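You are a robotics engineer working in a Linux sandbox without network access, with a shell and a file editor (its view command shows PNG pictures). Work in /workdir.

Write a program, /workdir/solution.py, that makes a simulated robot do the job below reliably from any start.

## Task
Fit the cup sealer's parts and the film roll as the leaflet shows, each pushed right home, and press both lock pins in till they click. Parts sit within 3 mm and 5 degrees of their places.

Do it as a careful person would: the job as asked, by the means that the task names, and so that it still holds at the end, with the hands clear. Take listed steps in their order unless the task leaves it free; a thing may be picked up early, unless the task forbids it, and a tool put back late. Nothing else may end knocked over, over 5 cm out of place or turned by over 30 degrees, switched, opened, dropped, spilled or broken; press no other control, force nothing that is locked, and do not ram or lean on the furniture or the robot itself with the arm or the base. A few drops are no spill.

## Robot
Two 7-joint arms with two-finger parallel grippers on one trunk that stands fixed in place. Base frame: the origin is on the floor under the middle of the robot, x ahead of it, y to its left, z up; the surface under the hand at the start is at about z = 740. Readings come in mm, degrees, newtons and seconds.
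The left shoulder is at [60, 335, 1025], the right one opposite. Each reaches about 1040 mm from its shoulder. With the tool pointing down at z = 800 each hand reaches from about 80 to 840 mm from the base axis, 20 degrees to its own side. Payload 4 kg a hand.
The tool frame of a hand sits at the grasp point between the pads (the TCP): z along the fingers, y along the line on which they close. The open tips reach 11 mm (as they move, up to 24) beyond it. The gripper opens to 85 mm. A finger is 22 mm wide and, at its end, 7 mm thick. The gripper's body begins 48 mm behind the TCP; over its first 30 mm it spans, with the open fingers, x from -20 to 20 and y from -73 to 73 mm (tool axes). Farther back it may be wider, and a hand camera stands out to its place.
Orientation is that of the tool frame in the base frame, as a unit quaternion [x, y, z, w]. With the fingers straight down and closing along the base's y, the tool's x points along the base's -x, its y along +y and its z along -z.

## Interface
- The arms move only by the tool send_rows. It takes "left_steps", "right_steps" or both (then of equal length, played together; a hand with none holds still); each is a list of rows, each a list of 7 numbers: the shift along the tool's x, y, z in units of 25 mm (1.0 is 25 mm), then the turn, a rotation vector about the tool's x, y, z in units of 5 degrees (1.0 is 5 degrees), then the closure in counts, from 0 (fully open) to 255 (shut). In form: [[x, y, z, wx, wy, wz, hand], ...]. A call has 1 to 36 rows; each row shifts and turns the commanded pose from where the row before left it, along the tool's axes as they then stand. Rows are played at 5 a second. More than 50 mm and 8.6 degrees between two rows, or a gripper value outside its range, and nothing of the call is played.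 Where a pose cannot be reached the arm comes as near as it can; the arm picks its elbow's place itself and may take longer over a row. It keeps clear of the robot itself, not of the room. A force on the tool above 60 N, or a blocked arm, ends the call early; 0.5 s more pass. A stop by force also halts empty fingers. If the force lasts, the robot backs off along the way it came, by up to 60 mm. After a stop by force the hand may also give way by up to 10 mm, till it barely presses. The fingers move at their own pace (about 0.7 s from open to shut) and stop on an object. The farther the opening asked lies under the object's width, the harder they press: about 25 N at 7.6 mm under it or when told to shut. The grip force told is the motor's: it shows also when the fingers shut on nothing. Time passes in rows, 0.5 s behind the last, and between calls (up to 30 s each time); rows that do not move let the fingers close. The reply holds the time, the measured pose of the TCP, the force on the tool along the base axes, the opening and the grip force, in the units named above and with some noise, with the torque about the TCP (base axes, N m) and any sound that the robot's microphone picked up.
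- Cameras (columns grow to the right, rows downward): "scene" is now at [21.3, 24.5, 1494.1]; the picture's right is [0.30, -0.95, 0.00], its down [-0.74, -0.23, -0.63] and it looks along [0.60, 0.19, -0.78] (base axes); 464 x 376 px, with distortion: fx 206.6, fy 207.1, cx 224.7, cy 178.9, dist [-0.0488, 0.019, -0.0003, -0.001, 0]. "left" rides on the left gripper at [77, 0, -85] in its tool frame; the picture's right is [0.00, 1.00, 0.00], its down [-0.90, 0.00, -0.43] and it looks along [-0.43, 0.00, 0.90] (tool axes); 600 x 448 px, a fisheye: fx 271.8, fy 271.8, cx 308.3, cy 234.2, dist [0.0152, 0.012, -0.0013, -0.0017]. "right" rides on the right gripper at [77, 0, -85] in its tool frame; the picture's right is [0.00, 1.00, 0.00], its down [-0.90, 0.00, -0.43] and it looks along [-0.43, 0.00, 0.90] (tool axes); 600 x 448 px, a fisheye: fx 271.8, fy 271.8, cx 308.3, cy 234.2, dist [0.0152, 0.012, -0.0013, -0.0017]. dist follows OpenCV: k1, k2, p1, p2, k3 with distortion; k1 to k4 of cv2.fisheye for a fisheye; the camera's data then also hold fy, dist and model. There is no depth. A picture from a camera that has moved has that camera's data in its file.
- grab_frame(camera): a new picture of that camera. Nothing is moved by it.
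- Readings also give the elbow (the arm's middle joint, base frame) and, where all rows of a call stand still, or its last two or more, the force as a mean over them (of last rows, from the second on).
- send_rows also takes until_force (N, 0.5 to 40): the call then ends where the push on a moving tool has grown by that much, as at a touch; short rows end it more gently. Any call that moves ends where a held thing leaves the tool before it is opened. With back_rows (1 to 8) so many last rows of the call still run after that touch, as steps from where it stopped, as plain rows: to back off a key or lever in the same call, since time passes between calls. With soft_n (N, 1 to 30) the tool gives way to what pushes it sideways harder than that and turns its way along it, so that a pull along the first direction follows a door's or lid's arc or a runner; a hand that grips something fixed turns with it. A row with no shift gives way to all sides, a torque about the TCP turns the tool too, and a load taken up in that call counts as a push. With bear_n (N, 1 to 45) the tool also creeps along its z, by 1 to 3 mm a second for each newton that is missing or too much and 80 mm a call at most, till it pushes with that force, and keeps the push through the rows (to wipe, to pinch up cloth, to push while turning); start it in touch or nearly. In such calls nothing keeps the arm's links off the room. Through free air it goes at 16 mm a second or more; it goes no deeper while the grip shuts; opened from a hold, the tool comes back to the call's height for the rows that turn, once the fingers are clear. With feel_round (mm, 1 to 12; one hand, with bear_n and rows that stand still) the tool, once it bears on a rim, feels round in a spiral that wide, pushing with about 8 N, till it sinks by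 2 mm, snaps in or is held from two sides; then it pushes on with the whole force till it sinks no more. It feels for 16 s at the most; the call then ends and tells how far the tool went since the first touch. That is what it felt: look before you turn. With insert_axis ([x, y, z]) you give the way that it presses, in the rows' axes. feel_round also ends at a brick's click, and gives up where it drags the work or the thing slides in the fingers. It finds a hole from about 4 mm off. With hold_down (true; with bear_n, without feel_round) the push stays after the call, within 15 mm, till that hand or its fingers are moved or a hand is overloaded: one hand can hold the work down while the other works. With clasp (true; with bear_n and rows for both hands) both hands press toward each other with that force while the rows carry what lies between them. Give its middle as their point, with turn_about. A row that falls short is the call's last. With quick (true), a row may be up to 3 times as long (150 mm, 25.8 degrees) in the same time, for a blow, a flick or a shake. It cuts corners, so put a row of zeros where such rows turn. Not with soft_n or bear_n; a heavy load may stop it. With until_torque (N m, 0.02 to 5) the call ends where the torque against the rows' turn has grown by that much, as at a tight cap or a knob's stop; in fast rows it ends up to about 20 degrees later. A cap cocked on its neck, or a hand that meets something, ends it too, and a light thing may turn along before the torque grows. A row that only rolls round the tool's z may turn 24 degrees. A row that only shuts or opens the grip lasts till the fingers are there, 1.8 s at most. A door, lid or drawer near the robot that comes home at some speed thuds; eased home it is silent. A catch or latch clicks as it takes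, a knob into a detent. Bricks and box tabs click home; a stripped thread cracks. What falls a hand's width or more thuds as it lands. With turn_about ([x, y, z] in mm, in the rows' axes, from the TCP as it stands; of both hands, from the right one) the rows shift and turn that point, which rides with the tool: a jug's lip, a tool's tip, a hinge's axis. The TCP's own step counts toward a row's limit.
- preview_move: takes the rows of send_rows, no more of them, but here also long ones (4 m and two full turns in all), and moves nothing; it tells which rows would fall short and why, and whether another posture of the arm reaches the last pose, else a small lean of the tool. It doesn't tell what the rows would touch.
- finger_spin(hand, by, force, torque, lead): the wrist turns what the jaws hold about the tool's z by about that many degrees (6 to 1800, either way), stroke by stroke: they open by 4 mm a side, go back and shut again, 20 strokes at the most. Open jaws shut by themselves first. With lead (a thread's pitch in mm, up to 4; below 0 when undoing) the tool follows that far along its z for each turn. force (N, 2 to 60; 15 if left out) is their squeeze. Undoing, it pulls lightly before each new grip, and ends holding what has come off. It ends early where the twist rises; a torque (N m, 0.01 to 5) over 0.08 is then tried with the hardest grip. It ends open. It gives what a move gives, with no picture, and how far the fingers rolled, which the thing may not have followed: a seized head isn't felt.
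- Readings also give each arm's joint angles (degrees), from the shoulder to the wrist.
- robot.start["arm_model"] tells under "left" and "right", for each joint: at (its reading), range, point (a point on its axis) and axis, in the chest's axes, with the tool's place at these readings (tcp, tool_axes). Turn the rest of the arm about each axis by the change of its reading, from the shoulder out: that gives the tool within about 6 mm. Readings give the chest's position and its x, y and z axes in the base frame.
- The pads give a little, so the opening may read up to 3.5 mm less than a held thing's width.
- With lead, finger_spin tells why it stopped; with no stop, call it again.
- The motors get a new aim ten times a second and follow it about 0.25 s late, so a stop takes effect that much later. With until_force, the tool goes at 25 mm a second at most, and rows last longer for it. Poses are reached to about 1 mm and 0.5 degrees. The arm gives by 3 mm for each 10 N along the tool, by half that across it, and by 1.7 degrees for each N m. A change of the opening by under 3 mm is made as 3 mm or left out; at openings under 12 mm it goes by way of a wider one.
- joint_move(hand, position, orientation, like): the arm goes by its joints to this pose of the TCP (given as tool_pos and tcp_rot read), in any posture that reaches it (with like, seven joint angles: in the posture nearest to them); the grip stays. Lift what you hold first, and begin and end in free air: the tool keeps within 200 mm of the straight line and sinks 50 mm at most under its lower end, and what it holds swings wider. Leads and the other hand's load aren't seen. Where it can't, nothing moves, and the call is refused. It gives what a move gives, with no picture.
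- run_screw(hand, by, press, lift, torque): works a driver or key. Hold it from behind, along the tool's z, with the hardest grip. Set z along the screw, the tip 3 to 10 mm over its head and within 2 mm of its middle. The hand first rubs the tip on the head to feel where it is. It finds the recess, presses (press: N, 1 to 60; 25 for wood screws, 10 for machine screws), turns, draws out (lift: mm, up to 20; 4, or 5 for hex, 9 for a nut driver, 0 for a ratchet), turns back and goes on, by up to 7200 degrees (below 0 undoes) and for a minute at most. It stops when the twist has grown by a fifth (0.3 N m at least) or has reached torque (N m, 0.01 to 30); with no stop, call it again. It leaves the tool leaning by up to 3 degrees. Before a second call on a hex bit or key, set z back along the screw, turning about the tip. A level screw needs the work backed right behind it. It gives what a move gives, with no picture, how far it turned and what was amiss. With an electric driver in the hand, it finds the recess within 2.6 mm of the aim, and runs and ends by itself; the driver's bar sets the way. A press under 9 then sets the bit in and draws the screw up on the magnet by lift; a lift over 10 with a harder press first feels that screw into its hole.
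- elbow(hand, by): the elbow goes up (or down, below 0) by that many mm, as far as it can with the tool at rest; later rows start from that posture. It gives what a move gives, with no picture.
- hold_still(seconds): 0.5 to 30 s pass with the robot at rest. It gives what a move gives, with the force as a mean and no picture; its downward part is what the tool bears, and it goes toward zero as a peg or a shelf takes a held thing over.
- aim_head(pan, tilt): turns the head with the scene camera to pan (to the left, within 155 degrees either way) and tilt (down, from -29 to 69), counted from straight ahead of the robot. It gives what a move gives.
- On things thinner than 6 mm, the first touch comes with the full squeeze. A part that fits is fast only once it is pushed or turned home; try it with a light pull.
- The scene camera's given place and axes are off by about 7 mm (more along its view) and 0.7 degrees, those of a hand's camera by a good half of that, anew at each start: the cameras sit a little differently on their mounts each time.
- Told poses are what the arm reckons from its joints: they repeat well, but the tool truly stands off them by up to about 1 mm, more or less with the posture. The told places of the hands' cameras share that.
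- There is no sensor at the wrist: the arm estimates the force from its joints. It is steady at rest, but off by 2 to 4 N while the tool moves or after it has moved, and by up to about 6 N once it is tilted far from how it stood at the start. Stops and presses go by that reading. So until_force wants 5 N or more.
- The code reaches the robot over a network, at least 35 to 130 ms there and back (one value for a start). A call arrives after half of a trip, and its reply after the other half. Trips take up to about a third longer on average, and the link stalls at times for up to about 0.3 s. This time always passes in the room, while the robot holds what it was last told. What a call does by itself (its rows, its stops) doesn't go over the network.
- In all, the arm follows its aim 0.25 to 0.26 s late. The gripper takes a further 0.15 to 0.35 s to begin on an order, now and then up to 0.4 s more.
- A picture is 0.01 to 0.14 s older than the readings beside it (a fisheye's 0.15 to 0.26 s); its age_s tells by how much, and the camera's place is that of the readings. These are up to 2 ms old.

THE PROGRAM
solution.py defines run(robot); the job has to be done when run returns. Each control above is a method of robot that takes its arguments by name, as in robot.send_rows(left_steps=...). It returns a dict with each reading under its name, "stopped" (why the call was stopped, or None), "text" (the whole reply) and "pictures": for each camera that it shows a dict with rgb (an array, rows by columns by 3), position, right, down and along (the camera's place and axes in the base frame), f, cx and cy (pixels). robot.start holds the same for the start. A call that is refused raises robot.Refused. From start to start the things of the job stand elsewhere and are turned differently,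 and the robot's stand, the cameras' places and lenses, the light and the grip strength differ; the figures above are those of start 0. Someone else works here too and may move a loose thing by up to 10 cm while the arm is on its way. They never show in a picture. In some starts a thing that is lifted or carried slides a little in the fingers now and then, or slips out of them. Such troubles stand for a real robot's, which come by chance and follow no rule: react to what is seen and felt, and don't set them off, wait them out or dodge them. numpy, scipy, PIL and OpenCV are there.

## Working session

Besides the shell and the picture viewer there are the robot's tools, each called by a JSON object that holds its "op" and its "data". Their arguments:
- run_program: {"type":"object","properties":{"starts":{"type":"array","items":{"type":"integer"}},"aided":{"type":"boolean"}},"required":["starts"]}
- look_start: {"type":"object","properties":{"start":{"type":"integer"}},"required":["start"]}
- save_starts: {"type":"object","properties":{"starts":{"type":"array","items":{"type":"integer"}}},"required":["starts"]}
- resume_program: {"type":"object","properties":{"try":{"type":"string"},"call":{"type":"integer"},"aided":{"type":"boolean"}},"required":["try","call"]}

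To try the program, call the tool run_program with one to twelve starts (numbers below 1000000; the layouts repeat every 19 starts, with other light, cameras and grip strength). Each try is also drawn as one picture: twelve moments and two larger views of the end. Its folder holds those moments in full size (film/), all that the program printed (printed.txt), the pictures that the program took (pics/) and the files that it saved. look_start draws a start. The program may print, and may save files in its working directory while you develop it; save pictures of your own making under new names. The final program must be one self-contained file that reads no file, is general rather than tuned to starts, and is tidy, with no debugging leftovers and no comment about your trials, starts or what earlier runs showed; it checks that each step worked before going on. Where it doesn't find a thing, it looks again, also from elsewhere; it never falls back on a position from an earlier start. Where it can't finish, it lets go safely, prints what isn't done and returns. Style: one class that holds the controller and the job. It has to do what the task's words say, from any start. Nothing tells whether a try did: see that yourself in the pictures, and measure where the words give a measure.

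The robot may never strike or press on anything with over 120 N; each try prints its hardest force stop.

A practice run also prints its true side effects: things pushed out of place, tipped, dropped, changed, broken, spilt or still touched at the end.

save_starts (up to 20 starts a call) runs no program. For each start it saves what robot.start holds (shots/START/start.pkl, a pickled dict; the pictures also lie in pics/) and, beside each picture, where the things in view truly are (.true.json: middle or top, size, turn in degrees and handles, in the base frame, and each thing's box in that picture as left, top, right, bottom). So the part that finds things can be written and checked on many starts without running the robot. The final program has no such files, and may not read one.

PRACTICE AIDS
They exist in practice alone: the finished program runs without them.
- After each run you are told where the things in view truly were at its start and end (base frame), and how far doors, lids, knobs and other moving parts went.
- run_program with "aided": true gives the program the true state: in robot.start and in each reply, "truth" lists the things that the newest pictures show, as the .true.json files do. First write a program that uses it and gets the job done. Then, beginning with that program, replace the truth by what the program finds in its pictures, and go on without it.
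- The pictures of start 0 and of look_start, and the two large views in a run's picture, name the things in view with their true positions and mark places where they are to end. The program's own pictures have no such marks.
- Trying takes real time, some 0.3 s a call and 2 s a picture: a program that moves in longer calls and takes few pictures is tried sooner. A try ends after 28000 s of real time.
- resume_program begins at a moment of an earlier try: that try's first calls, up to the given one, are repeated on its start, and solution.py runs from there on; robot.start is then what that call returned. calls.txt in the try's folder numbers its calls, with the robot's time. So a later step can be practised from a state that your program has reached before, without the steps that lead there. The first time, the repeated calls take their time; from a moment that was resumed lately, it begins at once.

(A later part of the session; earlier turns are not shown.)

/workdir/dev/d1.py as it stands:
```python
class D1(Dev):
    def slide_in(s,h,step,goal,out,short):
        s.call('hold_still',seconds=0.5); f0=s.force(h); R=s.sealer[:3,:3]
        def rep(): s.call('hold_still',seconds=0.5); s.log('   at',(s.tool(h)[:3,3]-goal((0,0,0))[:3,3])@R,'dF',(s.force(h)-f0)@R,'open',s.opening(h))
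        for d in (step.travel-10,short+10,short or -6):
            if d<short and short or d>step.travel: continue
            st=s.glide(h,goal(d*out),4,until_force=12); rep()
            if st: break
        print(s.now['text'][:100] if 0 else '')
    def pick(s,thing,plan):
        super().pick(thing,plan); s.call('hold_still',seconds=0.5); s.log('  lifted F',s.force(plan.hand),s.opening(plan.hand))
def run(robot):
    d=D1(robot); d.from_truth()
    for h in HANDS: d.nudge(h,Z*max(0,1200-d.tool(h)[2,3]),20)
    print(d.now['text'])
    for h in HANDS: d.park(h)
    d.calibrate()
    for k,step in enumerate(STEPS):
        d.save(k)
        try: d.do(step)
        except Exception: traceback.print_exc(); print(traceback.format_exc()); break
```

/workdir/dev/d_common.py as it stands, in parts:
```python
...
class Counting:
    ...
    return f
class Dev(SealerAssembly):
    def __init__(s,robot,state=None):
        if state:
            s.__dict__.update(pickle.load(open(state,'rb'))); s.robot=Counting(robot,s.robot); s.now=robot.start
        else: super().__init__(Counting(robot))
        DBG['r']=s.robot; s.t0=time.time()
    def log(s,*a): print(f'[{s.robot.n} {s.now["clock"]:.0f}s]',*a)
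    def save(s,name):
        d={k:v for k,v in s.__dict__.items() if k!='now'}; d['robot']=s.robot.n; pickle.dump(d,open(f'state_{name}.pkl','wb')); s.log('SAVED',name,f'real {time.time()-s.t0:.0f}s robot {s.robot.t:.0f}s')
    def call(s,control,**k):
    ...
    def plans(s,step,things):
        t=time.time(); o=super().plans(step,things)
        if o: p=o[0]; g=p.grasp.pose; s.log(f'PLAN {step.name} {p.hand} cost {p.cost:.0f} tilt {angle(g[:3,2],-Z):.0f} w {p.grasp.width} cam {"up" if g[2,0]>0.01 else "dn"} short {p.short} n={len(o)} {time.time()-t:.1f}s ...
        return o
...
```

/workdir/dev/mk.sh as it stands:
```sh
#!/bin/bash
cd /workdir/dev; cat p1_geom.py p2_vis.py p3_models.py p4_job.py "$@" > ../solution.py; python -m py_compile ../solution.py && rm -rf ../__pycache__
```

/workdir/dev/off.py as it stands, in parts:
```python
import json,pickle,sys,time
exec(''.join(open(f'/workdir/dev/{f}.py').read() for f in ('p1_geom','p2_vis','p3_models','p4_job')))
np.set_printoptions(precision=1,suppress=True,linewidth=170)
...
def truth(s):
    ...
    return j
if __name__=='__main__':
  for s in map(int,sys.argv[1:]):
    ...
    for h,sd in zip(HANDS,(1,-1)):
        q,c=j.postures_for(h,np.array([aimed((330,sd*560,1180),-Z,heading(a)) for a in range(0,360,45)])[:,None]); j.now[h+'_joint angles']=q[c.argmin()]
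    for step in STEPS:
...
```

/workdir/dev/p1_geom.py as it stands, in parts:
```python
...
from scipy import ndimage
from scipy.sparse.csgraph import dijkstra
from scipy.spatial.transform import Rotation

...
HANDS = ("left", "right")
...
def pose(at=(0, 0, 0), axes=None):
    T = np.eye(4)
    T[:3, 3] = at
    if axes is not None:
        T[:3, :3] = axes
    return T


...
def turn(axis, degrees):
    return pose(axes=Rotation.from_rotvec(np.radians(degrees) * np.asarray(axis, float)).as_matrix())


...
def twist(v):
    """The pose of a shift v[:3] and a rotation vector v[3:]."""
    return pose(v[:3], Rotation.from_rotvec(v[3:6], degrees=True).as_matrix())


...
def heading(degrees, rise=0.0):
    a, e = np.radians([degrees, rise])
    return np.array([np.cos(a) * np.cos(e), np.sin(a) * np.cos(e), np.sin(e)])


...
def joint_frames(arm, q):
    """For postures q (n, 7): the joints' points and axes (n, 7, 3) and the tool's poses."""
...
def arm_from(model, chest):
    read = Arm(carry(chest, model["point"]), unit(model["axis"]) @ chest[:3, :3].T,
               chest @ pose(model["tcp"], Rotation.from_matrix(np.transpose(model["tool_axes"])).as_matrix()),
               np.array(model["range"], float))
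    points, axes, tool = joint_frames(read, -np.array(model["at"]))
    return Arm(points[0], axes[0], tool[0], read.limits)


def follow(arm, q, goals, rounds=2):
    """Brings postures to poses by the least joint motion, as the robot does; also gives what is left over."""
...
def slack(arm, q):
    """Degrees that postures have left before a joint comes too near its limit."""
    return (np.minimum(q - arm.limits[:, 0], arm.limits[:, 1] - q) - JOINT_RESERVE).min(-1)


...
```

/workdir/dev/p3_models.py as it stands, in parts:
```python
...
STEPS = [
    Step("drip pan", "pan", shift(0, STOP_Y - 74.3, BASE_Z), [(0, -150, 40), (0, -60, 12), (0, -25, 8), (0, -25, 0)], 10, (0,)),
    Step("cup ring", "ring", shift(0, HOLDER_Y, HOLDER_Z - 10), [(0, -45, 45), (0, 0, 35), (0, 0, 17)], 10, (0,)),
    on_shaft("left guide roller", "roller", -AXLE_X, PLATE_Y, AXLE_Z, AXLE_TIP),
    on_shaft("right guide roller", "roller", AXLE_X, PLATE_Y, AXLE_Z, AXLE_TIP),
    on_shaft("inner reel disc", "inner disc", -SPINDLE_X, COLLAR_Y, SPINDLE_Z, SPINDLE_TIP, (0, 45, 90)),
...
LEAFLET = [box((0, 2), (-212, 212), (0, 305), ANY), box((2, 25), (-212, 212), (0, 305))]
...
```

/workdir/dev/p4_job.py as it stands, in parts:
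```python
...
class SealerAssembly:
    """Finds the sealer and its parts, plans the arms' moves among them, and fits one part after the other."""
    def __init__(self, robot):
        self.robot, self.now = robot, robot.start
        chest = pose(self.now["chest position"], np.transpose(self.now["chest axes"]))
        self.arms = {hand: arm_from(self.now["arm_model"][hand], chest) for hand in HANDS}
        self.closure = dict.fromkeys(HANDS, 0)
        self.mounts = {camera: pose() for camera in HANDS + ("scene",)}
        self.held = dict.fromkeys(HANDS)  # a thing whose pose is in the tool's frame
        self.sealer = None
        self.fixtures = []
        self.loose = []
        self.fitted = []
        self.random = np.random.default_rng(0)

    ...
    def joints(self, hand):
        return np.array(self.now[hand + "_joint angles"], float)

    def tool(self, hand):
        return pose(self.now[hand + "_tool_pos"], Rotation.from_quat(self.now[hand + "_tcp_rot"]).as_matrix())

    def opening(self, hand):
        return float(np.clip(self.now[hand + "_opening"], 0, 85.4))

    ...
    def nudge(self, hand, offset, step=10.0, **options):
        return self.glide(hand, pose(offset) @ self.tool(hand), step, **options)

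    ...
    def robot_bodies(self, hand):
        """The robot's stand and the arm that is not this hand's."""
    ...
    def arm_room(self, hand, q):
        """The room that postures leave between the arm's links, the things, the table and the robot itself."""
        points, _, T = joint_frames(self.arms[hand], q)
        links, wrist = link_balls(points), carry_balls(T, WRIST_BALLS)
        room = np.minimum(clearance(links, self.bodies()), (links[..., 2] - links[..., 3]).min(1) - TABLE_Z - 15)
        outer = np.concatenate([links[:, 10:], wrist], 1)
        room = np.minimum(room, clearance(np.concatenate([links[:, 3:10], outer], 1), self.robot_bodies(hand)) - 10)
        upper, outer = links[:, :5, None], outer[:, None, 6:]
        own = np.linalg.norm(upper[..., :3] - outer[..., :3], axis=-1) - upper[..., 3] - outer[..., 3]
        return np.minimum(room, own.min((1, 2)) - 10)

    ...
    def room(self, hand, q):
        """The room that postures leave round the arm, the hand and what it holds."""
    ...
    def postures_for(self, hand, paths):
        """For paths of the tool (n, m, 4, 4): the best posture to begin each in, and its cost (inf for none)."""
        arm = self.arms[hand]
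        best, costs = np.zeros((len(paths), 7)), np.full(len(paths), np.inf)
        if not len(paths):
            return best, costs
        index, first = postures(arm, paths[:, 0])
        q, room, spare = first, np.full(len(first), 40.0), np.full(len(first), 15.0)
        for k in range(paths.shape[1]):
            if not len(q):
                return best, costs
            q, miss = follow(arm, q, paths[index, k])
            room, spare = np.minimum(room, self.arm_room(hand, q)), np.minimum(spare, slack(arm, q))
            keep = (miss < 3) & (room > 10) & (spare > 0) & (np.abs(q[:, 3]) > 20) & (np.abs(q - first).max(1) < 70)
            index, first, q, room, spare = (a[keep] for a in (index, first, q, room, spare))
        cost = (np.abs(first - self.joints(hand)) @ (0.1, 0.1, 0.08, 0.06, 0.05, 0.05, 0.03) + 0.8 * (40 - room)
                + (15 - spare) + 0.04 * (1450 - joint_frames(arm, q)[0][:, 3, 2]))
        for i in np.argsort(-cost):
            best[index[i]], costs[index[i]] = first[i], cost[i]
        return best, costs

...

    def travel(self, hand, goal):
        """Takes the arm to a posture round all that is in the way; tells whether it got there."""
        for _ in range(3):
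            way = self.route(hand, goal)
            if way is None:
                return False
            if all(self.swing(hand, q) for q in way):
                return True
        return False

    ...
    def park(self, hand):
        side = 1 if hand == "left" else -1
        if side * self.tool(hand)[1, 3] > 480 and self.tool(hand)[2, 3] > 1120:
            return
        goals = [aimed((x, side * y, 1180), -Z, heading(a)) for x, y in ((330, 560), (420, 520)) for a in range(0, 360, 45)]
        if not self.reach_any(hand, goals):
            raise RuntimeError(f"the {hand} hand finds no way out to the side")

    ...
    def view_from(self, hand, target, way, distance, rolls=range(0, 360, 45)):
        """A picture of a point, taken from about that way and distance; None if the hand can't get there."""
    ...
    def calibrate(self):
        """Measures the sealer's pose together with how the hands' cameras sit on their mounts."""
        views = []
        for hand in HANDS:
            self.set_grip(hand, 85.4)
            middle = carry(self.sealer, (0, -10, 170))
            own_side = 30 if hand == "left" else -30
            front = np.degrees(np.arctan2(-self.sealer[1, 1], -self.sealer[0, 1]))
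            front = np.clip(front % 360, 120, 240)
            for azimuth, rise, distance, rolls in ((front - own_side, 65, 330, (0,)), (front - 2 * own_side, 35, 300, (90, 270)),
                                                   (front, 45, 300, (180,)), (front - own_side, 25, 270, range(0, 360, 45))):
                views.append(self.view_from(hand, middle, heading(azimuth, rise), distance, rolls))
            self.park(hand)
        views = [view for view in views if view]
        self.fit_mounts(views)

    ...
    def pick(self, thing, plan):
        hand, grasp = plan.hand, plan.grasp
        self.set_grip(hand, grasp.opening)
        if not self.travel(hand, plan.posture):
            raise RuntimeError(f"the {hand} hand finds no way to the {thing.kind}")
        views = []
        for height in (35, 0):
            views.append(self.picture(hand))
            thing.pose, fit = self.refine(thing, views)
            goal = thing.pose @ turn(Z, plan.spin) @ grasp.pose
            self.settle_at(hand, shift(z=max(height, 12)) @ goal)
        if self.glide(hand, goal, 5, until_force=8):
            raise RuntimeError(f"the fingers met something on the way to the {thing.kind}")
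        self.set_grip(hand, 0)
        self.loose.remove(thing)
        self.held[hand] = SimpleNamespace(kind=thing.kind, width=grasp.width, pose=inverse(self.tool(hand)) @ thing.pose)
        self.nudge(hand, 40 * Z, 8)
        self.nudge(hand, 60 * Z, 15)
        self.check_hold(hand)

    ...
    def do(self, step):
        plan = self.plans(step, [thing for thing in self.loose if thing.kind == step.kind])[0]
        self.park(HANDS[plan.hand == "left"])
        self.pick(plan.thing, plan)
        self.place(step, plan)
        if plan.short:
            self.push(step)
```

```bash
cd /workdir/dev; python - <<'E'
s=open('d_common.py').read()
s=s.replace("s.__dict__.update(pickle.load(open(state,'rb'))); s.robot=Counting(robot,s.robot); s.now=robot.start","s.__dict__.update(thaw(pickle.load(open(state,'rb')))); s.robot=Counting(robot,s.robot); s.now=robot.start")
s=s.replace("pickle.dump(d,open(","pickle.dump(freeze(d),open(")
s=s.replace("class Dev(",'''def freeze(o):
    if isinstance(o,tuple) and hasattr(o,'_fields'): return ('__nt',type(o).__name__,[freeze(a) for a in o])
    if isinstance(o,SimpleNamespace): return ('__ns',freeze(o.__dict__))
    if isinstance(o,(list,tuple)): return type(o)(freeze(a) for a in o)
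    if isinstance(o,dict): return {k:freeze(a) for k,a in o.items()}
    return o
def thaw(o):
    if isinstance(o,tuple) and len(o) and isinstance(o[0],str) and o[0]=='__nt': return globals()[o[1]](*[thaw(a) for a in o[2]])
    if isinstance(o,tuple) and len(o) and isinstance(o[0],str) and o[0]=='__ns': return SimpleNamespace(**thaw(o[1]))
    if isinstance(o,(list,tuple)): return type(o)(thaw(a) for a in o)
    if isinstance(o,dict): return {k:thaw(a) for k,a in o.items()}
    return o
class Dev(''')
open('d_common.py','w').write(s)
E
./mk.sh d_common.py d1.py
```

```text
(no output)
```

{"op": "run_program", "data": {"starts": [5], "aided": true}}

```text
start 5: the program ran to its end; ended at 116 s after 54 calls; force stops 0; side effects: none; picture: runs/007_start5/film.png
truly, at the start (base frame, mm): cup sealer middle [478.0, 54.0, 938.0], turned -88.0 degrees; drip pan middle [348.0, -193.0, 755.0], turned -90.0 degrees; cup ring middle [411.0, -313.0, 757.0], turned -90.0 degrees; guide roller middle [516.0, -170.0, 813.0], turned -90.0 degrees; guide roller middle [516.0, -235.0, 813.0], turned -90.0 degrees; inner reel disc middle [501.0, 430.0, 783.0], turned -90.0 degrees; sealing film roll middle [416.0, 310.0, 811.0], turned -90.0 degrees; outer reel disc middle [331.0, 430.0, 767.0], turned -90.0 degrees; take-up spool middle [618.0, -253.0, 816.0], turned -26.0 degrees; lock pin middle [351.0, 236.0, 762.0], turned 118.0 degrees; lock pin middle [254.0, 220.0, 762.0], turned 154.0 degrees
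truly, at the end (base frame, mm): cup sealer middle [478.0, 54.0, 938.0], turned -88.0 degrees; drip pan middle [348.0, -193.0, 755.0], turned -90.0 degrees; cup ring middle [411.0, -313.0, 757.0], turned -90.0 degrees; guide roller middle [516.0, -170.0, 813.0], turned -90.0 degrees; guide roller middle [516.0, -235.0, 813.0], turned -90.0 degrees; inner reel disc middle [501.0, 430.0, 783.0], turned -90.0 degrees; sealing film roll middle [416.0, 310.0, 811.0], turned -90.0 degrees; outer reel disc middle [331.0, 430.0, 767.0], turned -90.0 degrees; take-up spool middle [618.0, -253.0, 816.0], turned -26.0 degrees; lock pin middle [351.0, 236.0, 762.0], turned 118.0 degrees; lock pin middle [254.0, 220.0, 762.0], turned 154.0 degrees
024.6]
chest axes: [[1.0, 0.0, 0.0], [0.0, 1.0, 0.0], [0.0, 0.0, 1.0]]
head pan, tilt: [9.6, 51.4]
[2 2s]   route left 1 70deg 0.0s
[4 7s]   route right 1 73deg 0.0s
[7 12s]   grip left 85.4 -> 85.3 0.0
[7 12s]   route left 1 100deg 0.0s
[11 19s]   route left None 61deg 0.2s
[11 19s]   route left 1 57deg 0.0s
[14 24s]   route left 1 242deg 0.1s
[21 41s]   route left 1 241deg 0.1s
[28 58s]   route left 1 108deg 0.0s
[31 65s]   grip right 85.4 -> 85.3 0.1
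[31 65s]   route right 1 88deg 0.0s
[35 71s]   route right None 72deg 0.2s
[35 71s]   route right 1 60deg 0.0s
[39 77s]   route right None 243deg 0.2s
[39 77s]   route right 1 202deg 0.1s
[45 92s]   route right 1 183deg 0.0s
[51 105s]   route right 1 110deg 0.0s
mounts
 [[ 0.89 -0.72  1.27  0.    0.03 -0.14]
 [ 0.93  2.85 -1.6  -0.2   0.46  0.05]
 [ 0.41 -0.64 -0.69 -0.02 -0.15 -0.  ]] 
sd
 [[0.07 0.09 0.07 0.02 0.02 0.04]
 [0.11 0.12 0.11 0.02 0.03 0.04]
 [0.11 0.13 0.12 0.02 0.03 0.04]] 
 [0.83 0.8  0.84 0.86 0.75 0.83 0.78 0.77 0.64 0.61 0.71 0.7  0.42 0.39 0.39 0.46] [516 504 599 632 464 531 538 548  44  42  49  48  30  28  28  33] [477.31  53.09 741.27   0.03   0.02 -88.14]
[53 112s] SAVED 0 real 139s robot 133s
[53 112s] PLAN drip pan left cost 105 tilt 18 w 40 cam up short 0 n=4 0.5s
[54 116s]   grip left 60.0 -> 60.5 0.1
[54 116s]   route left None 219deg 0.2s
Traceback (most recent call last):
  File "solution.py", line 1171, in run
    try: d.do(step)
         ~~~~^^^^^^
  File "solution.py", line 1068, in do
    self.pick(plan.thing, plan)
    ~~~~~~~~~^^^^^^^^^^^^^^^^^^
  File "solution.py", line 1162, in pick
    super().pick(thing,plan); s.call('hold_still',seconds=0.5); s.log('  lifted F',s.force(plan.hand),s.opening(plan.hand))
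    ~~~~~~~~~~~~^^^^^^^^^^^^
  File "solution.py", line 998, in pick
    raise RuntimeError(f"the {hand} hand finds no way to the {thing.kind}")
RuntimeError: the left hand finds no way to the pan
Traceback (most recent call last):
  File "solution.py", line 1171, in run
    try: d.do(step)
         ~~~~^^^^^^
  File "solution.py", line 1068, in do
    self.pick(plan.thing, plan)
    ~~~~~~~~~^^^^^^^^^^^^^^^^^^
  File "solution.py", line 1162, in pick
    super().pick(thing,plan); s.call('hold_still',seconds=0.5); s.log('  lifted F',s.force(plan.hand),s.opening(plan.hand))
    ~~~~~~~~~~~~^^^^^^^^^^^^
  File "solution.py", line 998, in pick
    raise RuntimeError(f"the {hand} hand finds no way to the {thing.kind}")
RuntimeError: the left hand finds no way to the pan
```

```bash
cd /workdir/dev; cat > fake.py <<'E'
# kinematic stand-in for the robot: tests the planning only
import json,pickle,sys,time
exec(''.join(open(f'/workdir/dev/{f}.py').read() for f in ('p1_geom','p2_vis','p3_models','p4_job','d_common')))
from off import truth
np.set_printoptions(precision=1,suppress=True,linewidth=170)
class Fake:
    class Refused(Exception): pass
    def __init__(s,n):
        s.start=dict(pickle.load(open(f'/workdir/shots/{n}/start.pkl','rb'))); s.st=dict(s.start); chest=pose(s.st['chest position'],np.transpose(s.st['chest axes']))
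        s.arms={h:arm_from(s.st['arm_model'][h],chest) for h in HANDS}; s.job=None; s.worst=99
    def setq(s,h,q):
        T=joint_frames(s.arms[h],q)[2][0]; s.st[h+'_joint angles']=q.tolist(); s.st[h+'_tool_pos']=T[:3,3].tolist(); s.st[h+'_tcp_rot']=Rotation.from_matrix(T[:3,:3]).as_quat().tolist()
    def joint_move(s,hand,position,orientation,like):
        s.st['clock']+=0.6+np.abs(np.array(like)-s.st[hand+'_joint angles']).max()/17; s.setq(hand,np.array(like)); return dict(s.st)
    def hold_still(s,seconds): s.st['clock']+=seconds+.5; return dict(s.st)
    def aim_head(s,**k): return dict(s.st)
    def send_rows(s,**k):
        for h in HANDS:
            if h+'_steps' in k:
                q=np.array([s.st[h+'_joint angles']]); T=joint_frames(s.arms[h],q)[2][0]
                for r in k[h+'_steps']:
                    assert np.linalg.norm(r[:3])<=2 and np.linalg.norm(r[3:6])<=(1.72 if np.abs(r[:5]).max()>1e-6 else 4.8),r
                    T=T@twist(np.array(r[:6])*(25,25,25,5,5,5)); q,m=follow(s.arms[h],q,T[None],3); s.st['clock']+=.2
                    if m[0]>2 or slack(s.arms[h],q)[0]<-5: print('   !! row',m,slack(s.arms[h],q))
                s.setq(h,q[0]); s.st['clock']+=.6; o=85.4*(1-r[6]/255)
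                s.st[h+'_opening']=s.width if r[6]==255 and s.width else o
        return dict(s.st)
    width=0
if __name__=='__main__':
  class F(Dev):
    def picture(s,c): s.call('hold_still',seconds=.5); s.pics+=1; return 1
    pics=0
    def fit_mounts(s,v): print('views',len(v))
    def refine(s,t,v,*a,**k): return t.pose,None
    def sight_held(s,h,v): return s.sealer,s.held[h].pose,None
    def call(s,c,**k): return SealerAssembly.call(s,c,**k)
    def set_grip(s,h,o): SealerAssembly.set_grip(s,h,o)
    def pick(s,t,p): s.robot.r.width=p.grasp.width; super().pick(t,p); s.robot.r.width=p.grasp.width
    def route(s,h,goal,*a):
        t=time.time(); w=SealerAssembly.route(s,h,goal,*a)
        if w is None or time.time()-t>1.5:
            s.log('  route',h,w and len(w),'rooms',s.room(h,np.array([s.joints(h),goal])),s.joints(h),goal,f'{time.time()-t:.1f}s')
        return w
  for n in map(int,sys.argv[1:]):
    print('layout',n); r=Fake(n); d=F(r); tr=truth(n)
    d.sealer=[T for k,T in tr if k=='sealer'][0]; d.loose=[SimpleNamespace(kind=k,pose=T) for k,T in tr if k!='sealer']
    ro=min([T for k,T in tr if k=='roller'],key=lambda T:T[1,3]); d.fixtures=[(LEAFLET,pose((ro[0,3]+89,ro[1,3]+672,740))@turn(Y,27))]
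    for h in HANDS: d.nudge(h,Z*max(0,1200-d.tool(h)[2,3]),20)
    for h in HANDS: d.park(h)
    d.calibrate()
    for step in STEPS:
        try: d.do(step)
        except Exception as e:
            print('FAIL',step.name,repr(e)); d.held=dict.fromkeys(HANDS)
            for h in HANDS: r.setq(h,np.array(r.start[h+'_joint angles'])); d.now=dict(r.st); d.nudge(h,Z*60); d.park(h)
            if len(d.fitted)<=STEPS.index(step): d.fitted.append(SimpleNamespace(kind=step.kind,pose=step.home))
    print('clock',d.now['clock'],'calls',d.robot.n,'pics',d.pics)
E
export OMP_NUM_THREADS=1 OPENBLAS_NUM_THREADS=1; python fake.py 5
```

```text
layout 5
[10 21s]   route left None rooms [30. 30.] [-13.   38.  -98.7  77.8  47.7  97.1 133.6] [ -74.7   66.  -102.3  119.8   27.9   40.8  124.8] 0.2s
[30 78s]   route right None rooms [30. 30.] [  8.9  40.9 -87.5  64.7  51.8  99.4 133.9] [-59.   52.  -89.7 119.7   7.9  26.2 139.1] 0.2s
[33 84s]   route right None rooms [30. 30.] [-51.2  47.9 -94.3 108.9  20.5  40.5 116.7] [  52.3   24.   -48.8  109.6   68.8   81.2 -127.6] 0.2s
views 8
[45 122s] PLAN drip pan left cost 105 tilt 18 w 40 cam up short 0 n=4 0.3s
[46 122s]   route left None rooms [30. 30.] [-40.2   6.    0.4  75.5  -0.   98.5 130.6] [ 75.9  41.2   0.   82.3  21.7  54.  -88.3] 0.2s
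FAIL drip pan RuntimeError('the left hand finds no way to the pan')
[52 137s] PLAN cup ring right cost 74 tilt 0 w 5 cam dn short 0 n=12 1.5s
[62 152s]   route right None rooms [30. 30.] [-43.1  24.5 -50.5 120.5  26.2  46.4 126.4] [ 22.2  28.6 -39.8  94.2  19.9  64.4  99.7] 0.3s
FAIL cup ring RuntimeError('the right hand finds no way to the place of the cup ring')
[68 166s] PLAN left guide roller right cost 83 tilt 20 w 17.7 cam up short 0 n=12 2.3s
FAIL left guide roller ValueError('The truth value of an array with more than one element is ambiguous. Use a.any() or a.all()')
[82 192s] PLAN right guide roller left cost 92 tilt 30 w 17.7 cam dn short 0 n=18 2.6s
[83 193s]   route left None rooms [30. 30.] [-40.2   6.    0.4  75.5  -0.   98.5 130.6] [ 57.7  38.2  -0.   70.6  27.5  53.3 119.2] 0.3s
FAIL right guide roller RuntimeError('the left hand finds no way to the roller')
[89 207s] PLAN inner reel disc left cost 72 tilt 45 w 4 cam up short 0 n=7 1.2s
[99 221s]   route left None rooms [30. 30.] [-52.8  50.3 -26.   76.  -17.8  82.7 127.3] [ -34.9   15.4 -123.3  137.5   63.4   71.3   54.9] 0.4s
FAIL inner reel disc RuntimeError('the left hand finds no way to the place of the inner reel disc')
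[105 236s] PLAN film roll left cost 127 tilt 35 w 10 cam up short 25 n=14 3.9s
[133 287s] PLAN outer reel disc left cost 85 tilt 30 w 26 cam dn short 0 n=6 1.4s
[157 330s] PLAN take-up spool right cost 60 tilt 60 w 44 cam up short 0 n=13 1.4s
[169 350s]   route right None rooms [30. 30.] [-37.4  46.9 -27.5  89.3 -48.2  60.1 121.4] [ -7.5  14.6 -94.9 127.9  54.   58.9  62.3] 0.2s
FAIL take-up spool RuntimeError('the right hand finds no way to the place of the take-up spool')
[175 364s] PLAN left lock pin left cost 65 tilt 15 w 16 cam up short 0 n=38 3.6s
[176 365s]   route left None rooms [30. 24.] [-40.2   6.    0.4  75.5  -0.   98.5 130.6] [-33.3  25.  -48.9 119.1   5.7  49.  104.5] 0.2s
FAIL left lock pin RuntimeError('the left hand finds no way to the pin')
[182 380s] PLAN right lock pin left cost 52 tilt 15 w 16 cam dn short 0 n=38 5.4s
[183 381s]   route left None rooms [30. 24.] [-40.2   6.    0.4  75.5  -0.   98.5 130.6] [  3.9  17.1   0.3 120.3 -17.1  51.1 -49.8] 0.2s
FAIL right lock pin RuntimeError('the left hand finds no way to the pin')
clock 395.6561935035112 calls 189 pics 29
```

```bash
cd /workdir/dev; python - <<'E'
s=open('p4_job.py').read()
s=s.replace("self.robot_bodies(hand)) - 10)","self.robot_bodies(hand), 50) - 10)")
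s=s.replace("self.loose.remove(thing)","self.loose = [other for other in self.loose if other is not thing]")
s=s.replace("""            for azimuth, rise, distance, rolls in ((front - own_side, 65, 330, (0,)), (front - 2 * own_side, 35, 300, (90, 270)),
                                                   (front, 45, 300, (180,)), (front - own_side, 25, 270, range(0, 360, 45))):
                views.append(self.view_from(hand, middle, heading(azimuth, rise), distance, rolls))""",
"""            for azimuth, rise, distance, rolls in ((front - own_side, 65, 330, range(0, 360, 45)),
                                                   (front, 45, 300, (90, 270)), (front - 2 * own_side, 30, 280, (0, 180))):
                views.append(self.view_from(hand, middle, heading(azimuth, rise), distance, rolls))""")
s=s.replace("(0.1, 0.1, 0.08, 0.06, 0.05, 0.05, 0.03)","(0.08, 0.08, 0.07, 0.05, 0.05, 0.05, 0.06)")
open('p4_job.py','w').write(s)
E
export OMP_NUM_THREADS=1 OPENBLAS_NUM_THREADS=1; (python fake.py 5 > /tmp/o1.txt 2>&1 & python fake.py 1 > /tmp/o2.txt 2>&1; wait); cat /tmp/o1.txt /tmp/o2.txt
```

```text
layout 5
views 6
[31 70s] PLAN drip pan left cost 70 tilt 18 w 40 cam up short 0 n=4 0.4s
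[32 71s]   route left None rooms [40. 40.] [-40.3   6.    0.4  75.5  -0.   98.5 -94.3] [ 75.9  41.2   0.   82.3  21.7  54.  -88.3] 3.1s
FAIL drip pan RuntimeError('the left hand finds no way to the pan')
[38 86s] PLAN cup ring right cost 56 tilt 0 w 5 cam dn short 0 n=12 1.6s
[62 118s] PLAN left guide roller right cost 53 tilt 20 w 17.7 cam up short 0 n=12 1.9s
[73 133s]   route right None rooms [40.  15.5] [  6.1  24.3   0.2  90.5 -22.2  64.8  93.5] [ 82.8  55.2 -24.6 100.4  82.4  93.9  34.2] 3.8s
FAIL left guide roller RuntimeError('the right hand finds no way to the place of the left guide roller')
[79 148s] PLAN right guide roller left cost 76 tilt 30 w 17.7 cam up short 0 n=9 1.5s
[91 167s]   route left 3 rooms [40.  15.5] [ 45.7  40.7  -0.2  65.8 -16.2  46.8  32.6] [ 79.5  57.4 -24.   94.9  65.6 102.3  71.7] 2.5s
[104 193s] PLAN inner reel disc left cost 59 tilt 45 w 4 cam up short 0 n=7 0.9s
[105 194s]   route left 3 rooms [40. 40.] [ 79.5  57.4 -24.1  94.9  65.6 102.4  71.7] [-52.8  50.3 -26.   76.  -17.8  82.7 127.3] 1.5s
[130 243s] PLAN film roll left cost 112 tilt 35 w 10 cam up short 25 n=2 2.6s
[160 300s] PLAN outer reel disc left cost 70 tilt 30 w 26 cam up short 0 n=6 1.5s
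[183 340s] PLAN take-up spool left cost 31 tilt 45 w 44 cam up short 0 n=14 1.8s
[208 389s] PLAN left lock pin left cost 54 tilt 15 w 16 cam up short 0 n=22 2.8s
[234 429s] PLAN right lock pin left cost 34 tilt 15 w 16 cam up short 0 n=15 2.5s
clock 468.13841738136927 calls 260 pics 60
layout 1
views 6
[32 77s] PLAN drip pan left cost 88 tilt 18 w 40 cam up short 0 n=4 0.3s
[33 78s]   route left None rooms [40. 39.] [-40.4   6.    0.4  75.6  -0.   98.5  85.7] [ 77.1  47.    0.   70.2  20.3  60.3 -86.8] 3.7s
FAIL drip pan RuntimeError('the left hand finds no way to the pan')
[39 93s] PLAN cup ring right cost 57 tilt 0 w 5 cam dn short 0 n=10 1.5s
[63 125s] PLAN left guide roller right cost 54 tilt 20 w 17.7 cam up short 0 n=12 1.8s
[64 126s]   route right 2 rooms [39.2 40. ] [ 30.8  32.5 -35.3  86.5  19.6  67.3 121.5] [-20.2  33.1 -34.7  82.3  -1.7  72.9 100.1] 3.0s
[74 140s]   route right None rooms [40.  15.5] [-20.2  33.1 -34.7  82.3  -1.7  72.9 100.1] [ 81.5  54.9 -24.7 101.8  78.1  95.5  31.2] 4.4s
FAIL left guide roller RuntimeError('the right hand finds no way to the place of the left guide roller')
[80 155s] PLAN right guide roller left cost 82 tilt 30 w 17.7 cam dn short 0 n=7 1.5s
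[107 209s] PLAN inner reel disc left cost 57 tilt 45 w 4 cam dn short 0 n=7 1.0s
[120 230s]   route left 3 rooms [40. 40.] [-53.1  45.9 -28.   86.7 -19.8  75.1 -53. ] [-23.7 -40.8 -53.6 138.1 -23.4  27.8 -13.8] 2.5s
[133 259s] PLAN film roll left cost 114 tilt 35 w 10 cam dn short 25 n=4 3.0s
[163 313s] PLAN outer reel disc left cost 65 tilt 30 w 26 cam dn short 0 n=6 1.5s
[187 357s] PLAN take-up spool left cost 47 tilt 60 w 44 cam dn short 0 n=12 1.5s
[215 416s] PLAN left lock pin left cost 44 tilt 15 w 16 cam up short 0 n=13 2.1s
[240 452s] PLAN right lock pin left cost 97 tilt 75 w 16 cam up short 0 n=4 0.6s
[251 466s]   route left 2 rooms [40. 40.] [ 11.4  17.3   0.5 127.1  -6.1  50.1 -13.4] [ 86.2  30.3   0.1 107.3 -94.6 -73.7  44. ] 3.0s
clock 488.2435200111735 calls 266 pics 60
```

```bash
cd /workdir/dev; python - <<'E'
s=open('p4_job.py').read()
a=s.index("    def route("); b=s.index("    def travel(")
s=s[:a]+'''    def route(self, hand, goal, margin=20.0):
        """Postures by which the arm gets to a posture, straight from one to the next; None if none are found."""
        arm, ends = self.arms[hand], np.array([self.joints(hand), goal])
        end_room = self.room(hand, ends)

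        def free(q):
            need = (end_room - 2 + 0.7 * np.abs(q[:, None] - ends).max(2)).min(1)
            return self.room(hand, q) >= np.minimum(need, margin)

        def clear(a, b):
            """Which straight legs are free, tried at ever finer spacing."""
            good, length = np.ones(len(a), bool), np.abs(b - a).max(1)
            for parts in 2 ** np.arange(1, 9):
                i = np.flatnonzero(good & (length > parts))
                if len(i):
                    q = a[i, None] + (np.arange(1, parts, 2) / parts)[:, None] * (b - a)[i, None]
                    good[i] = free(q.reshape(-1, 7)).reshape(len(i), -1).all(1)
            return good

        def apart(a, b):
            return np.linalg.norm((a[:, None] - b) * (1, 1, 0.8, 0.8, 0.6, 0.6, 0.4), axis=2)

        ways, tried = [[[end]] for end in ends], set()
        for _ in range(10):
            tips = [np.array([way[-1] for way in tree]) for tree in ways]
            spent = [np.array([sum(apart(a[None], b[None])[0, 0] + 10 for a, b in zip(way, way[1:])) for way in tree])
                     for tree in ways]
            total = spent[0][:, None] + spent[1] + 1.5 * apart(*tips)
            pairs = [p for p in zip(*np.unravel_index(np.argsort(total, None), total.shape)) if p not in tried][:150]
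            tried.update(pairs)
            for few in (np.array(pairs[k:k + 25]) for k in range(0, len(pairs), 25)):
                for i, j in few[clear(tips[0][few[:, 0]], tips[1][few[:, 1]])][:1]:
                    return (ways[0][i] + ways[1][j][::-1])[1:]
            for tree, own, far in zip(ways, tips, tips[::-1]):
                parents = self.random.integers(len(own), size=48)
                q = own[parents]
                offsets = self.random.normal(0, 45, (24, 3)) + (-10, 0, 70)
                goals = np.array([pose(offset) for offset in offsets]) @ joint_frames(arm, q[:24])[2]
                toward = far[self.random.integers(len(far), size=24)] - q[24:]
                q = np.vstack([follow(arm, q[:24], goals, 3)[0],
                               q[24:] + toward * self.random.random((24, 7)) * 0.6 + self.random.normal(0, 10, (24, 7))])
                keep = np.flatnonzero((slack(arm, q) > -4) & (np.abs(q[:, 3]) > 15) & (self.room(hand, q) > margin + 5))
                tree += [tree[parents[i]] + [q[i]] for i in keep[clear(own[parents[keep]], q[keep])]]
        return None

'''+s[b:]
open('p4_job.py','w').write(s)
s=open('p1_geom.py').read()
s=s.replace("from scipy.sparse.csgraph import dijkstra\n","")
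open('p1_geom.py','w').write(s)
E
export OMP_NUM_THREADS=1 OPENBLAS_NUM_THREADS=1; (python fake.py 5 > /tmp/o1.txt 2>&1 & python fake.py 1 > /tmp/o2.txt 2>&1; wait); cat /tmp/o1.txt /tmp/o2.txt
```

```text
layout 5
views 6
[31 70s] PLAN drip pan left cost 70 tilt 18 w 40 cam up short 0 n=4 0.4s
[59 112s] PLAN cup ring right cost 55 tilt 0 w 5 cam dn short 0 n=12 2.0s
[86 155s] PLAN left guide roller right cost 51 tilt 20 w 17.7 cam dn short 0 n=12 1.9s
[111 198s] PLAN right guide roller right cost 78 tilt 40 w 17.7 cam up short 0 n=3 1.4s
[137 244s] PLAN inner reel disc left cost 55 tilt 45 w 4 cam dn short 0 n=7 1.0s
[163 296s] PLAN film roll left cost 114 tilt 35 w 10 cam dn short 25 n=2 2.4s
[193 356s] PLAN outer reel disc left cost 67 tilt 30 w 26 cam dn short 0 n=6 1.5s
[217 400s] PLAN take-up spool left cost 37 tilt 45 w 44 cam up short 0 n=14 1.8s
[241 445s] PLAN left lock pin left cost 54 tilt 15 w 16 cam up short 0 n=22 2.5s
[268 487s] PLAN right lock pin left cost 34 tilt 15 w 16 cam up short 0 n=15 2.0s
clock 524.9296227761499 calls 293 pics 72
layout 1
views 6
[32 77s] PLAN drip pan left cost 88 tilt 18 w 40 cam up short 0 n=4 0.2s
[62 123s] PLAN cup ring right cost 55 tilt 0 w 5 cam dn short 0 n=10 1.7s
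[89 166s] PLAN left guide roller right cost 51 tilt 20 w 17.7 cam up short 0 n=12 1.8s
[115 209s] PLAN right guide roller right cost 84 tilt 40 w 17.7 cam up short 0 n=2 1.2s
[141 259s] PLAN inner reel disc left cost 54 tilt 45 w 4 cam dn short 0 n=7 1.0s
[166 309s] PLAN film roll left cost 101 tilt 35 w 10 cam up short 25 n=4 2.9s
[195 364s] PLAN outer reel disc left cost 66 tilt 30 w 26 cam up short 0 n=6 1.3s
[218 404s] PLAN take-up spool left cost 41 tilt 45 w 44 cam up short 0 n=12 1.5s
[244 454s] PLAN left lock pin left cost 53 tilt 15 w 16 cam dn short 0 n=13 2.0s
[269 490s] PLAN right lock pin left cost 94 tilt 75 w 16 cam dn short 0 n=4 0.7s
clock 527.0026804725203 calls 295 pics 72
```

```bash
cd /workdir/dev; sed -i "/print(d.now\['text'\])/d" d1.py; ./mk.sh d_common.py d1.py
```

```text
(no output)
```

{"op": "run_program", "data": {"starts": [5,2], "aided": true}}

```text
start 5: the program ran to its end; ended at 634 s after 460 calls; force stops 1, the hardest at 60 N; side effects: cs pin1 on the floor; cs outer is still touched; cs roll is still touched; cs pin0 is still touched; picture: runs/008_start5/film.png
truly, at the start (base frame, mm): cup sealer middle [478.0, 54.0, 938.0], turned -88.0 degrees; drip pan middle [348.0, -193.0, 755.0], turned -90.0 degrees; cup ring middle [411.0, -313.0, 757.0], turned -90.0 degrees; guide roller middle [516.0, -170.0, 813.0], turned -90.0 degrees; guide roller middle [516.0, -235.0, 813.0], turned -90.0 degrees; inner reel disc middle [501.0, 430.0, 783.0], turned -90.0 degrees; sealing film roll middle [416.0, 310.0, 811.0], turned -90.0 degrees; outer reel disc middle [331.0, 430.0, 767.0], turned -90.0 degrees; take-up spool middle [618.0, -253.0, 816.0], turned -26.0 degrees; lock pin middle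 [351.0, 236.0, 762.0], turned 118.0 degrees; lock pin middle [254.0, 220.0, 762.0], turned 154.0 degrees
truly, at the end (base frame, mm): cup sealer middle [487.0, 58.0, 938.0], turned -90.0 degrees; drip pan middle [398.0, 58.0, 765.0], turned -90.0 degrees; cup ring middle [415.0, 59.0, 879.0], turned -30.0 degrees; guide roller middle [542.0, -24.0, 895.0], turned 90.0 degrees; guide roller middle [542.0, 140.0, 895.0], turned 90.0 degrees; inner reel disc middle [569.0, 176.0, 979.0], turned 90.0 degrees; sealing film roll middle [49.0, -21.0, 787.0], turned -137.0 degrees; outer reel disc middle [451.0, 176.0, 979.0], turned -90.0 degrees; take-up spool middle [352.0, -89.0, 770.0], turned 77.0 degrees; lock pin middle [439.0, 174.0, 1039.0], turned -120.0 degrees; left sealer tray middle [416.0, 375.0, 751.0], turned -90.0 degrees; cup sealer leaflet middle [686.0, 445.0, 873.0], turned -90.0 degrees
in d [ 0.21 -1.3  -0.25  0.03 -0.02  0.  ] at [351.21 234.7  739.75] share [0.72] [13]
[440 607s]   refine pin d [ 0.09  0.34 -0.54  0.03 -0.02  0.  ] at [351.3  235.04 739.2 ] share [0.72 0.73] [13 19]
[444 611s]    send_rows {'until_force': 8} stop: None F [-1.2 -0.7  0.1] {}
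[445 613s]   grip left 0.0 -> 15.5 44.3
[448 617s]   lifted F [-0.9 -0.7 -0.2] 15.5
[448 617s]   route left 2 121deg 1.2s
[453 627s]   sight S [-1.16  0.95 -0.14 -0.03 -0.03 -0.03] held [-1.76  0.02 -1.   -0.13 -1.05 -0.03] sd [1.23 0.39 1.55 0.71 1.12 0.98] [0.07 0.61] [16 11]
[458 632s]   sight S [-2.36  2.82  0.03 -0.1  -0.11  0.14] held [-0.38  0.07 -0.24 -0.04  0.53 -0.02] sd [1.11 0.41 1.63 0.7  1.1  0.97] [0.21 0.6  0.2  0.3 ] [47 12 42  6]
[460 634s]    send_rows {} stop: stopped in row 1 (left hand): the force on the tool passed its limit at 60 N (the readings are from after the stop); the commanded pose is now the measured one F [-2.6 -0.8  5.6] {'stops so far': '1, the hardest at 60 N', 'stopped in row 1 (left hand)': 'the force on the tool passed its limit at 60 N (the readings are from after the stop); the commanded pose is now the measured one'}
Traceback (most recent call last):
  File "solution.py", line 1174, in run
    try: d.do(step)
         ~~~~^^^^^^
  File "solution.py", line 1073, in do
    self.place(step, plan)
    ~~~~~~~~~~^^^^^^^^^^^^
  File "solution.py", line 1031, in place
    self.settle_at(hand, goal(offset))
    ~~~~~~~~~~~~~~^^^^^^^^^^^^^^^^^^^^
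  File "solution.py", line 687, in settle_at
    raise RuntimeError(f"the {hand} hand was stopped on its way: {self.now['stopped']}")
RuntimeError: the left hand was stopped on its way: stopped in row 1 (left hand): the force on the tool passed its limit at 60 N (the readings are from after the stop); the commanded pose is now the measured one
Traceback (most recent call last):
  File "solution.py", line 1174, in run
    try: d.do(step)
         ~~~~^^^^^^
  File "solution.py", line 1073, in do
    self.place(step, plan)
    ~~~~~~~~~~^^^^^^^^^^^^
  File "solution.py", line 1031, in place
    self.settle_at(hand, goal(offset))
    ~~~~~~~~~~~~~~^^^^^^^^^^^^^^^^^^^^
  File "solution.py", line 687, in settle_at
    raise RuntimeError(f"the {hand} hand was stopped on its way: {self.now['stopped']}")
RuntimeError: the left hand was stopped on its way: stopped in row 1 (left hand): the force on the tool passed its limit at 60 N (the readings are from after the stop); the commanded pose is now the measured one

start 2: the program ran to its end; ended at 520 s after 359 calls; force stops 0; side effects: none; picture: runs/008_start2/film.png
truly, at the start (base frame, mm): cup sealer middle [582.0, 89.0, 938.0], turned -90.0 degrees; drip pan middle [448.0, -143.0, 755.0], turned -90.0 degrees; cup ring middle [511.0, -263.0, 757.0], turned -90.0 degrees; guide roller middle [616.0, -120.0, 813.0], turned -90.0 degrees; guide roller middle [616.0, -185.0, 813.0], turned -90.0 degrees; inner reel disc middle [601.0, 480.0, 783.0], turned -90.0 degrees; sealing film roll middle [516.0, 360.0, 811.0], turned -90.0 degrees; outer reel disc middle [431.0, 480.0, 767.0], turned -90.0 degrees; take-up spool middle [621.0, -275.0, 822.0], turned -90.0 degrees; lock pin middle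 [349.0, 391.0, 762.0], turned 16.0 degrees; lock pin middle [397.0, 372.0, 768.0], turned 14.0 degrees; left sealer tray middle [516.0, 425.0, 751.0], turned -90.0 degrees
truly, at the end (base frame, mm): cup sealer middle [583.0, 89.0, 938.0], turned -90.0 degrees; drip pan middle [493.0, 91.0, 765.0], turned -90.0 degrees; cup ring middle [511.0, 90.0, 879.0], turned -60.0 degrees; guide roller middle [639.0, 171.0, 895.0], turned 90.0 degrees; guide roller middle [639.0, 7.0, 895.0], turned 90.0 degrees; inner reel disc middle [664.0, 207.0, 980.0], turned 89.0 degrees; sealing film roll middle [609.0, 208.0, 976.0], turned 91.0 degrees; outer reel disc middle [486.0, 465.0, 767.0], turned -90.0 degrees; take-up spool middle [621.0, -275.0, 822.0], turned -90.0 degrees; lock pin middle [349.0, 391.0, 762.0], turned 16.0 degrees; lock pin middle [397.0, 372.0, 768.0], turned 14.0 degrees; left sealer tray middle [516.0, 425.0, 751.0], turned -90.0 degrees; cup sealer leaflet middle [815.0, 480.0, 873.0], turned -90.0 degrees
164.49   -0.02] dF [-1.29  2.   -0.3 ] open 0.0
[337 491s]    send_rows {'until_force': 12} stop: None F [-1.2 -0.7  0.6] {}
[338 492s]    send_rows {'until_force': 12} stop: stopped in row 3 (left hand): the force on the tool changed by as much as was asked; the commanded pose now lies on the row's line, as far along as the tool got F [ 0.2 -0.9  0.2] {'stopped in row 3 (left hand)': "the force on the tool changed by as much as was asked; the commanded pose now lies on the row's line, as far along as the tool got"}
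[339 493s]    at [  0.43 -20.79   0.88] dF [ 0.5  0.8 -1.9] open 0.0

[342 496s] SAVED 6 real 815s robot 790s
[342 496s] PLAN outer reel disc left cost 64 tilt 30 w 26 cam up short 0 n=4 1.4s
[343 499s]   grip left 46.0 -> 45.6 0.0
[343 499s]   route left 1 103deg 0.1s
[347 506s]   refine outer disc d [ 0.82  0.49  0.39 -0.   -0.04  0.  ] at [431.82 480.49 746.39] share [0.97] [99]
[352 511s]   refine outer disc d [ 0.02 -0.    0.05 -0.01 -0.04 -0.  ] at [431.84 480.49 746.44] share [0.97 0.04] [99  5]
[356 515s]    send_rows {'until_force': 8} stop: None F [-0.1  0.1 -0.6] {}
[357 516s]   grip left 0.0 -> 0.0 26.3
Traceback (most recent call last):
  File "solution.py", line 1174, in run
    try: d.do(step)
         ~~~~^^^^^^
  File "solution.py", line 1072, in do
    self.pick(plan.thing, plan)
    ~~~~~~~~~^^^^^^^^^^^^^^^^^^
  File "solution.py", line 1166, in pick
    super().pick(thing,plan); s.call('hold_still',seconds=0.5); s.log('  lifted F',s.force(plan.hand),s.opening(plan.hand))
    ~~~~~~~~~~~~^^^^^^^^^^^^
  File "solution.py", line 1016, in pick
    self.check_hold(hand)
    ~~~~~~~~~~~~~~~^^^^^^
  File "solution.py", line 853, in check_hold
    raise RuntimeError(f"the {held.kind} slipped out of the fingers")
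RuntimeError: the outer disc slipped out of the fingers
Traceback (most recent call last):
  File "solution.py", line 1174, in run
    try: d.do(step)
         ~~~~^^^^^^
  File "solution.py", line 1072, in do
    self.pick(plan.thing, plan)
    ~~~~~~~~~^^^^^^^^^^^^^^^^^^
  File "solution.py", line 1166, in pick
    super().pick(thing,plan); s.call('hold_still',seconds=0.5); s.log('  lifted F',s.force(plan.hand),s.opening(plan.hand))
    ~~~~~~~~~~~~^^^^^^^^^^^^
  File "solution.py", line 1016, in pick
    self.check_hold(hand)
    ~~~~~~~~~~~~~~~^^^^^^
  File "solution.py", line 853, in check_hold
    raise RuntimeError(f"the {held.kind} slipped out of the fingers")
RuntimeError: the outer disc slipped out of the fingers
```

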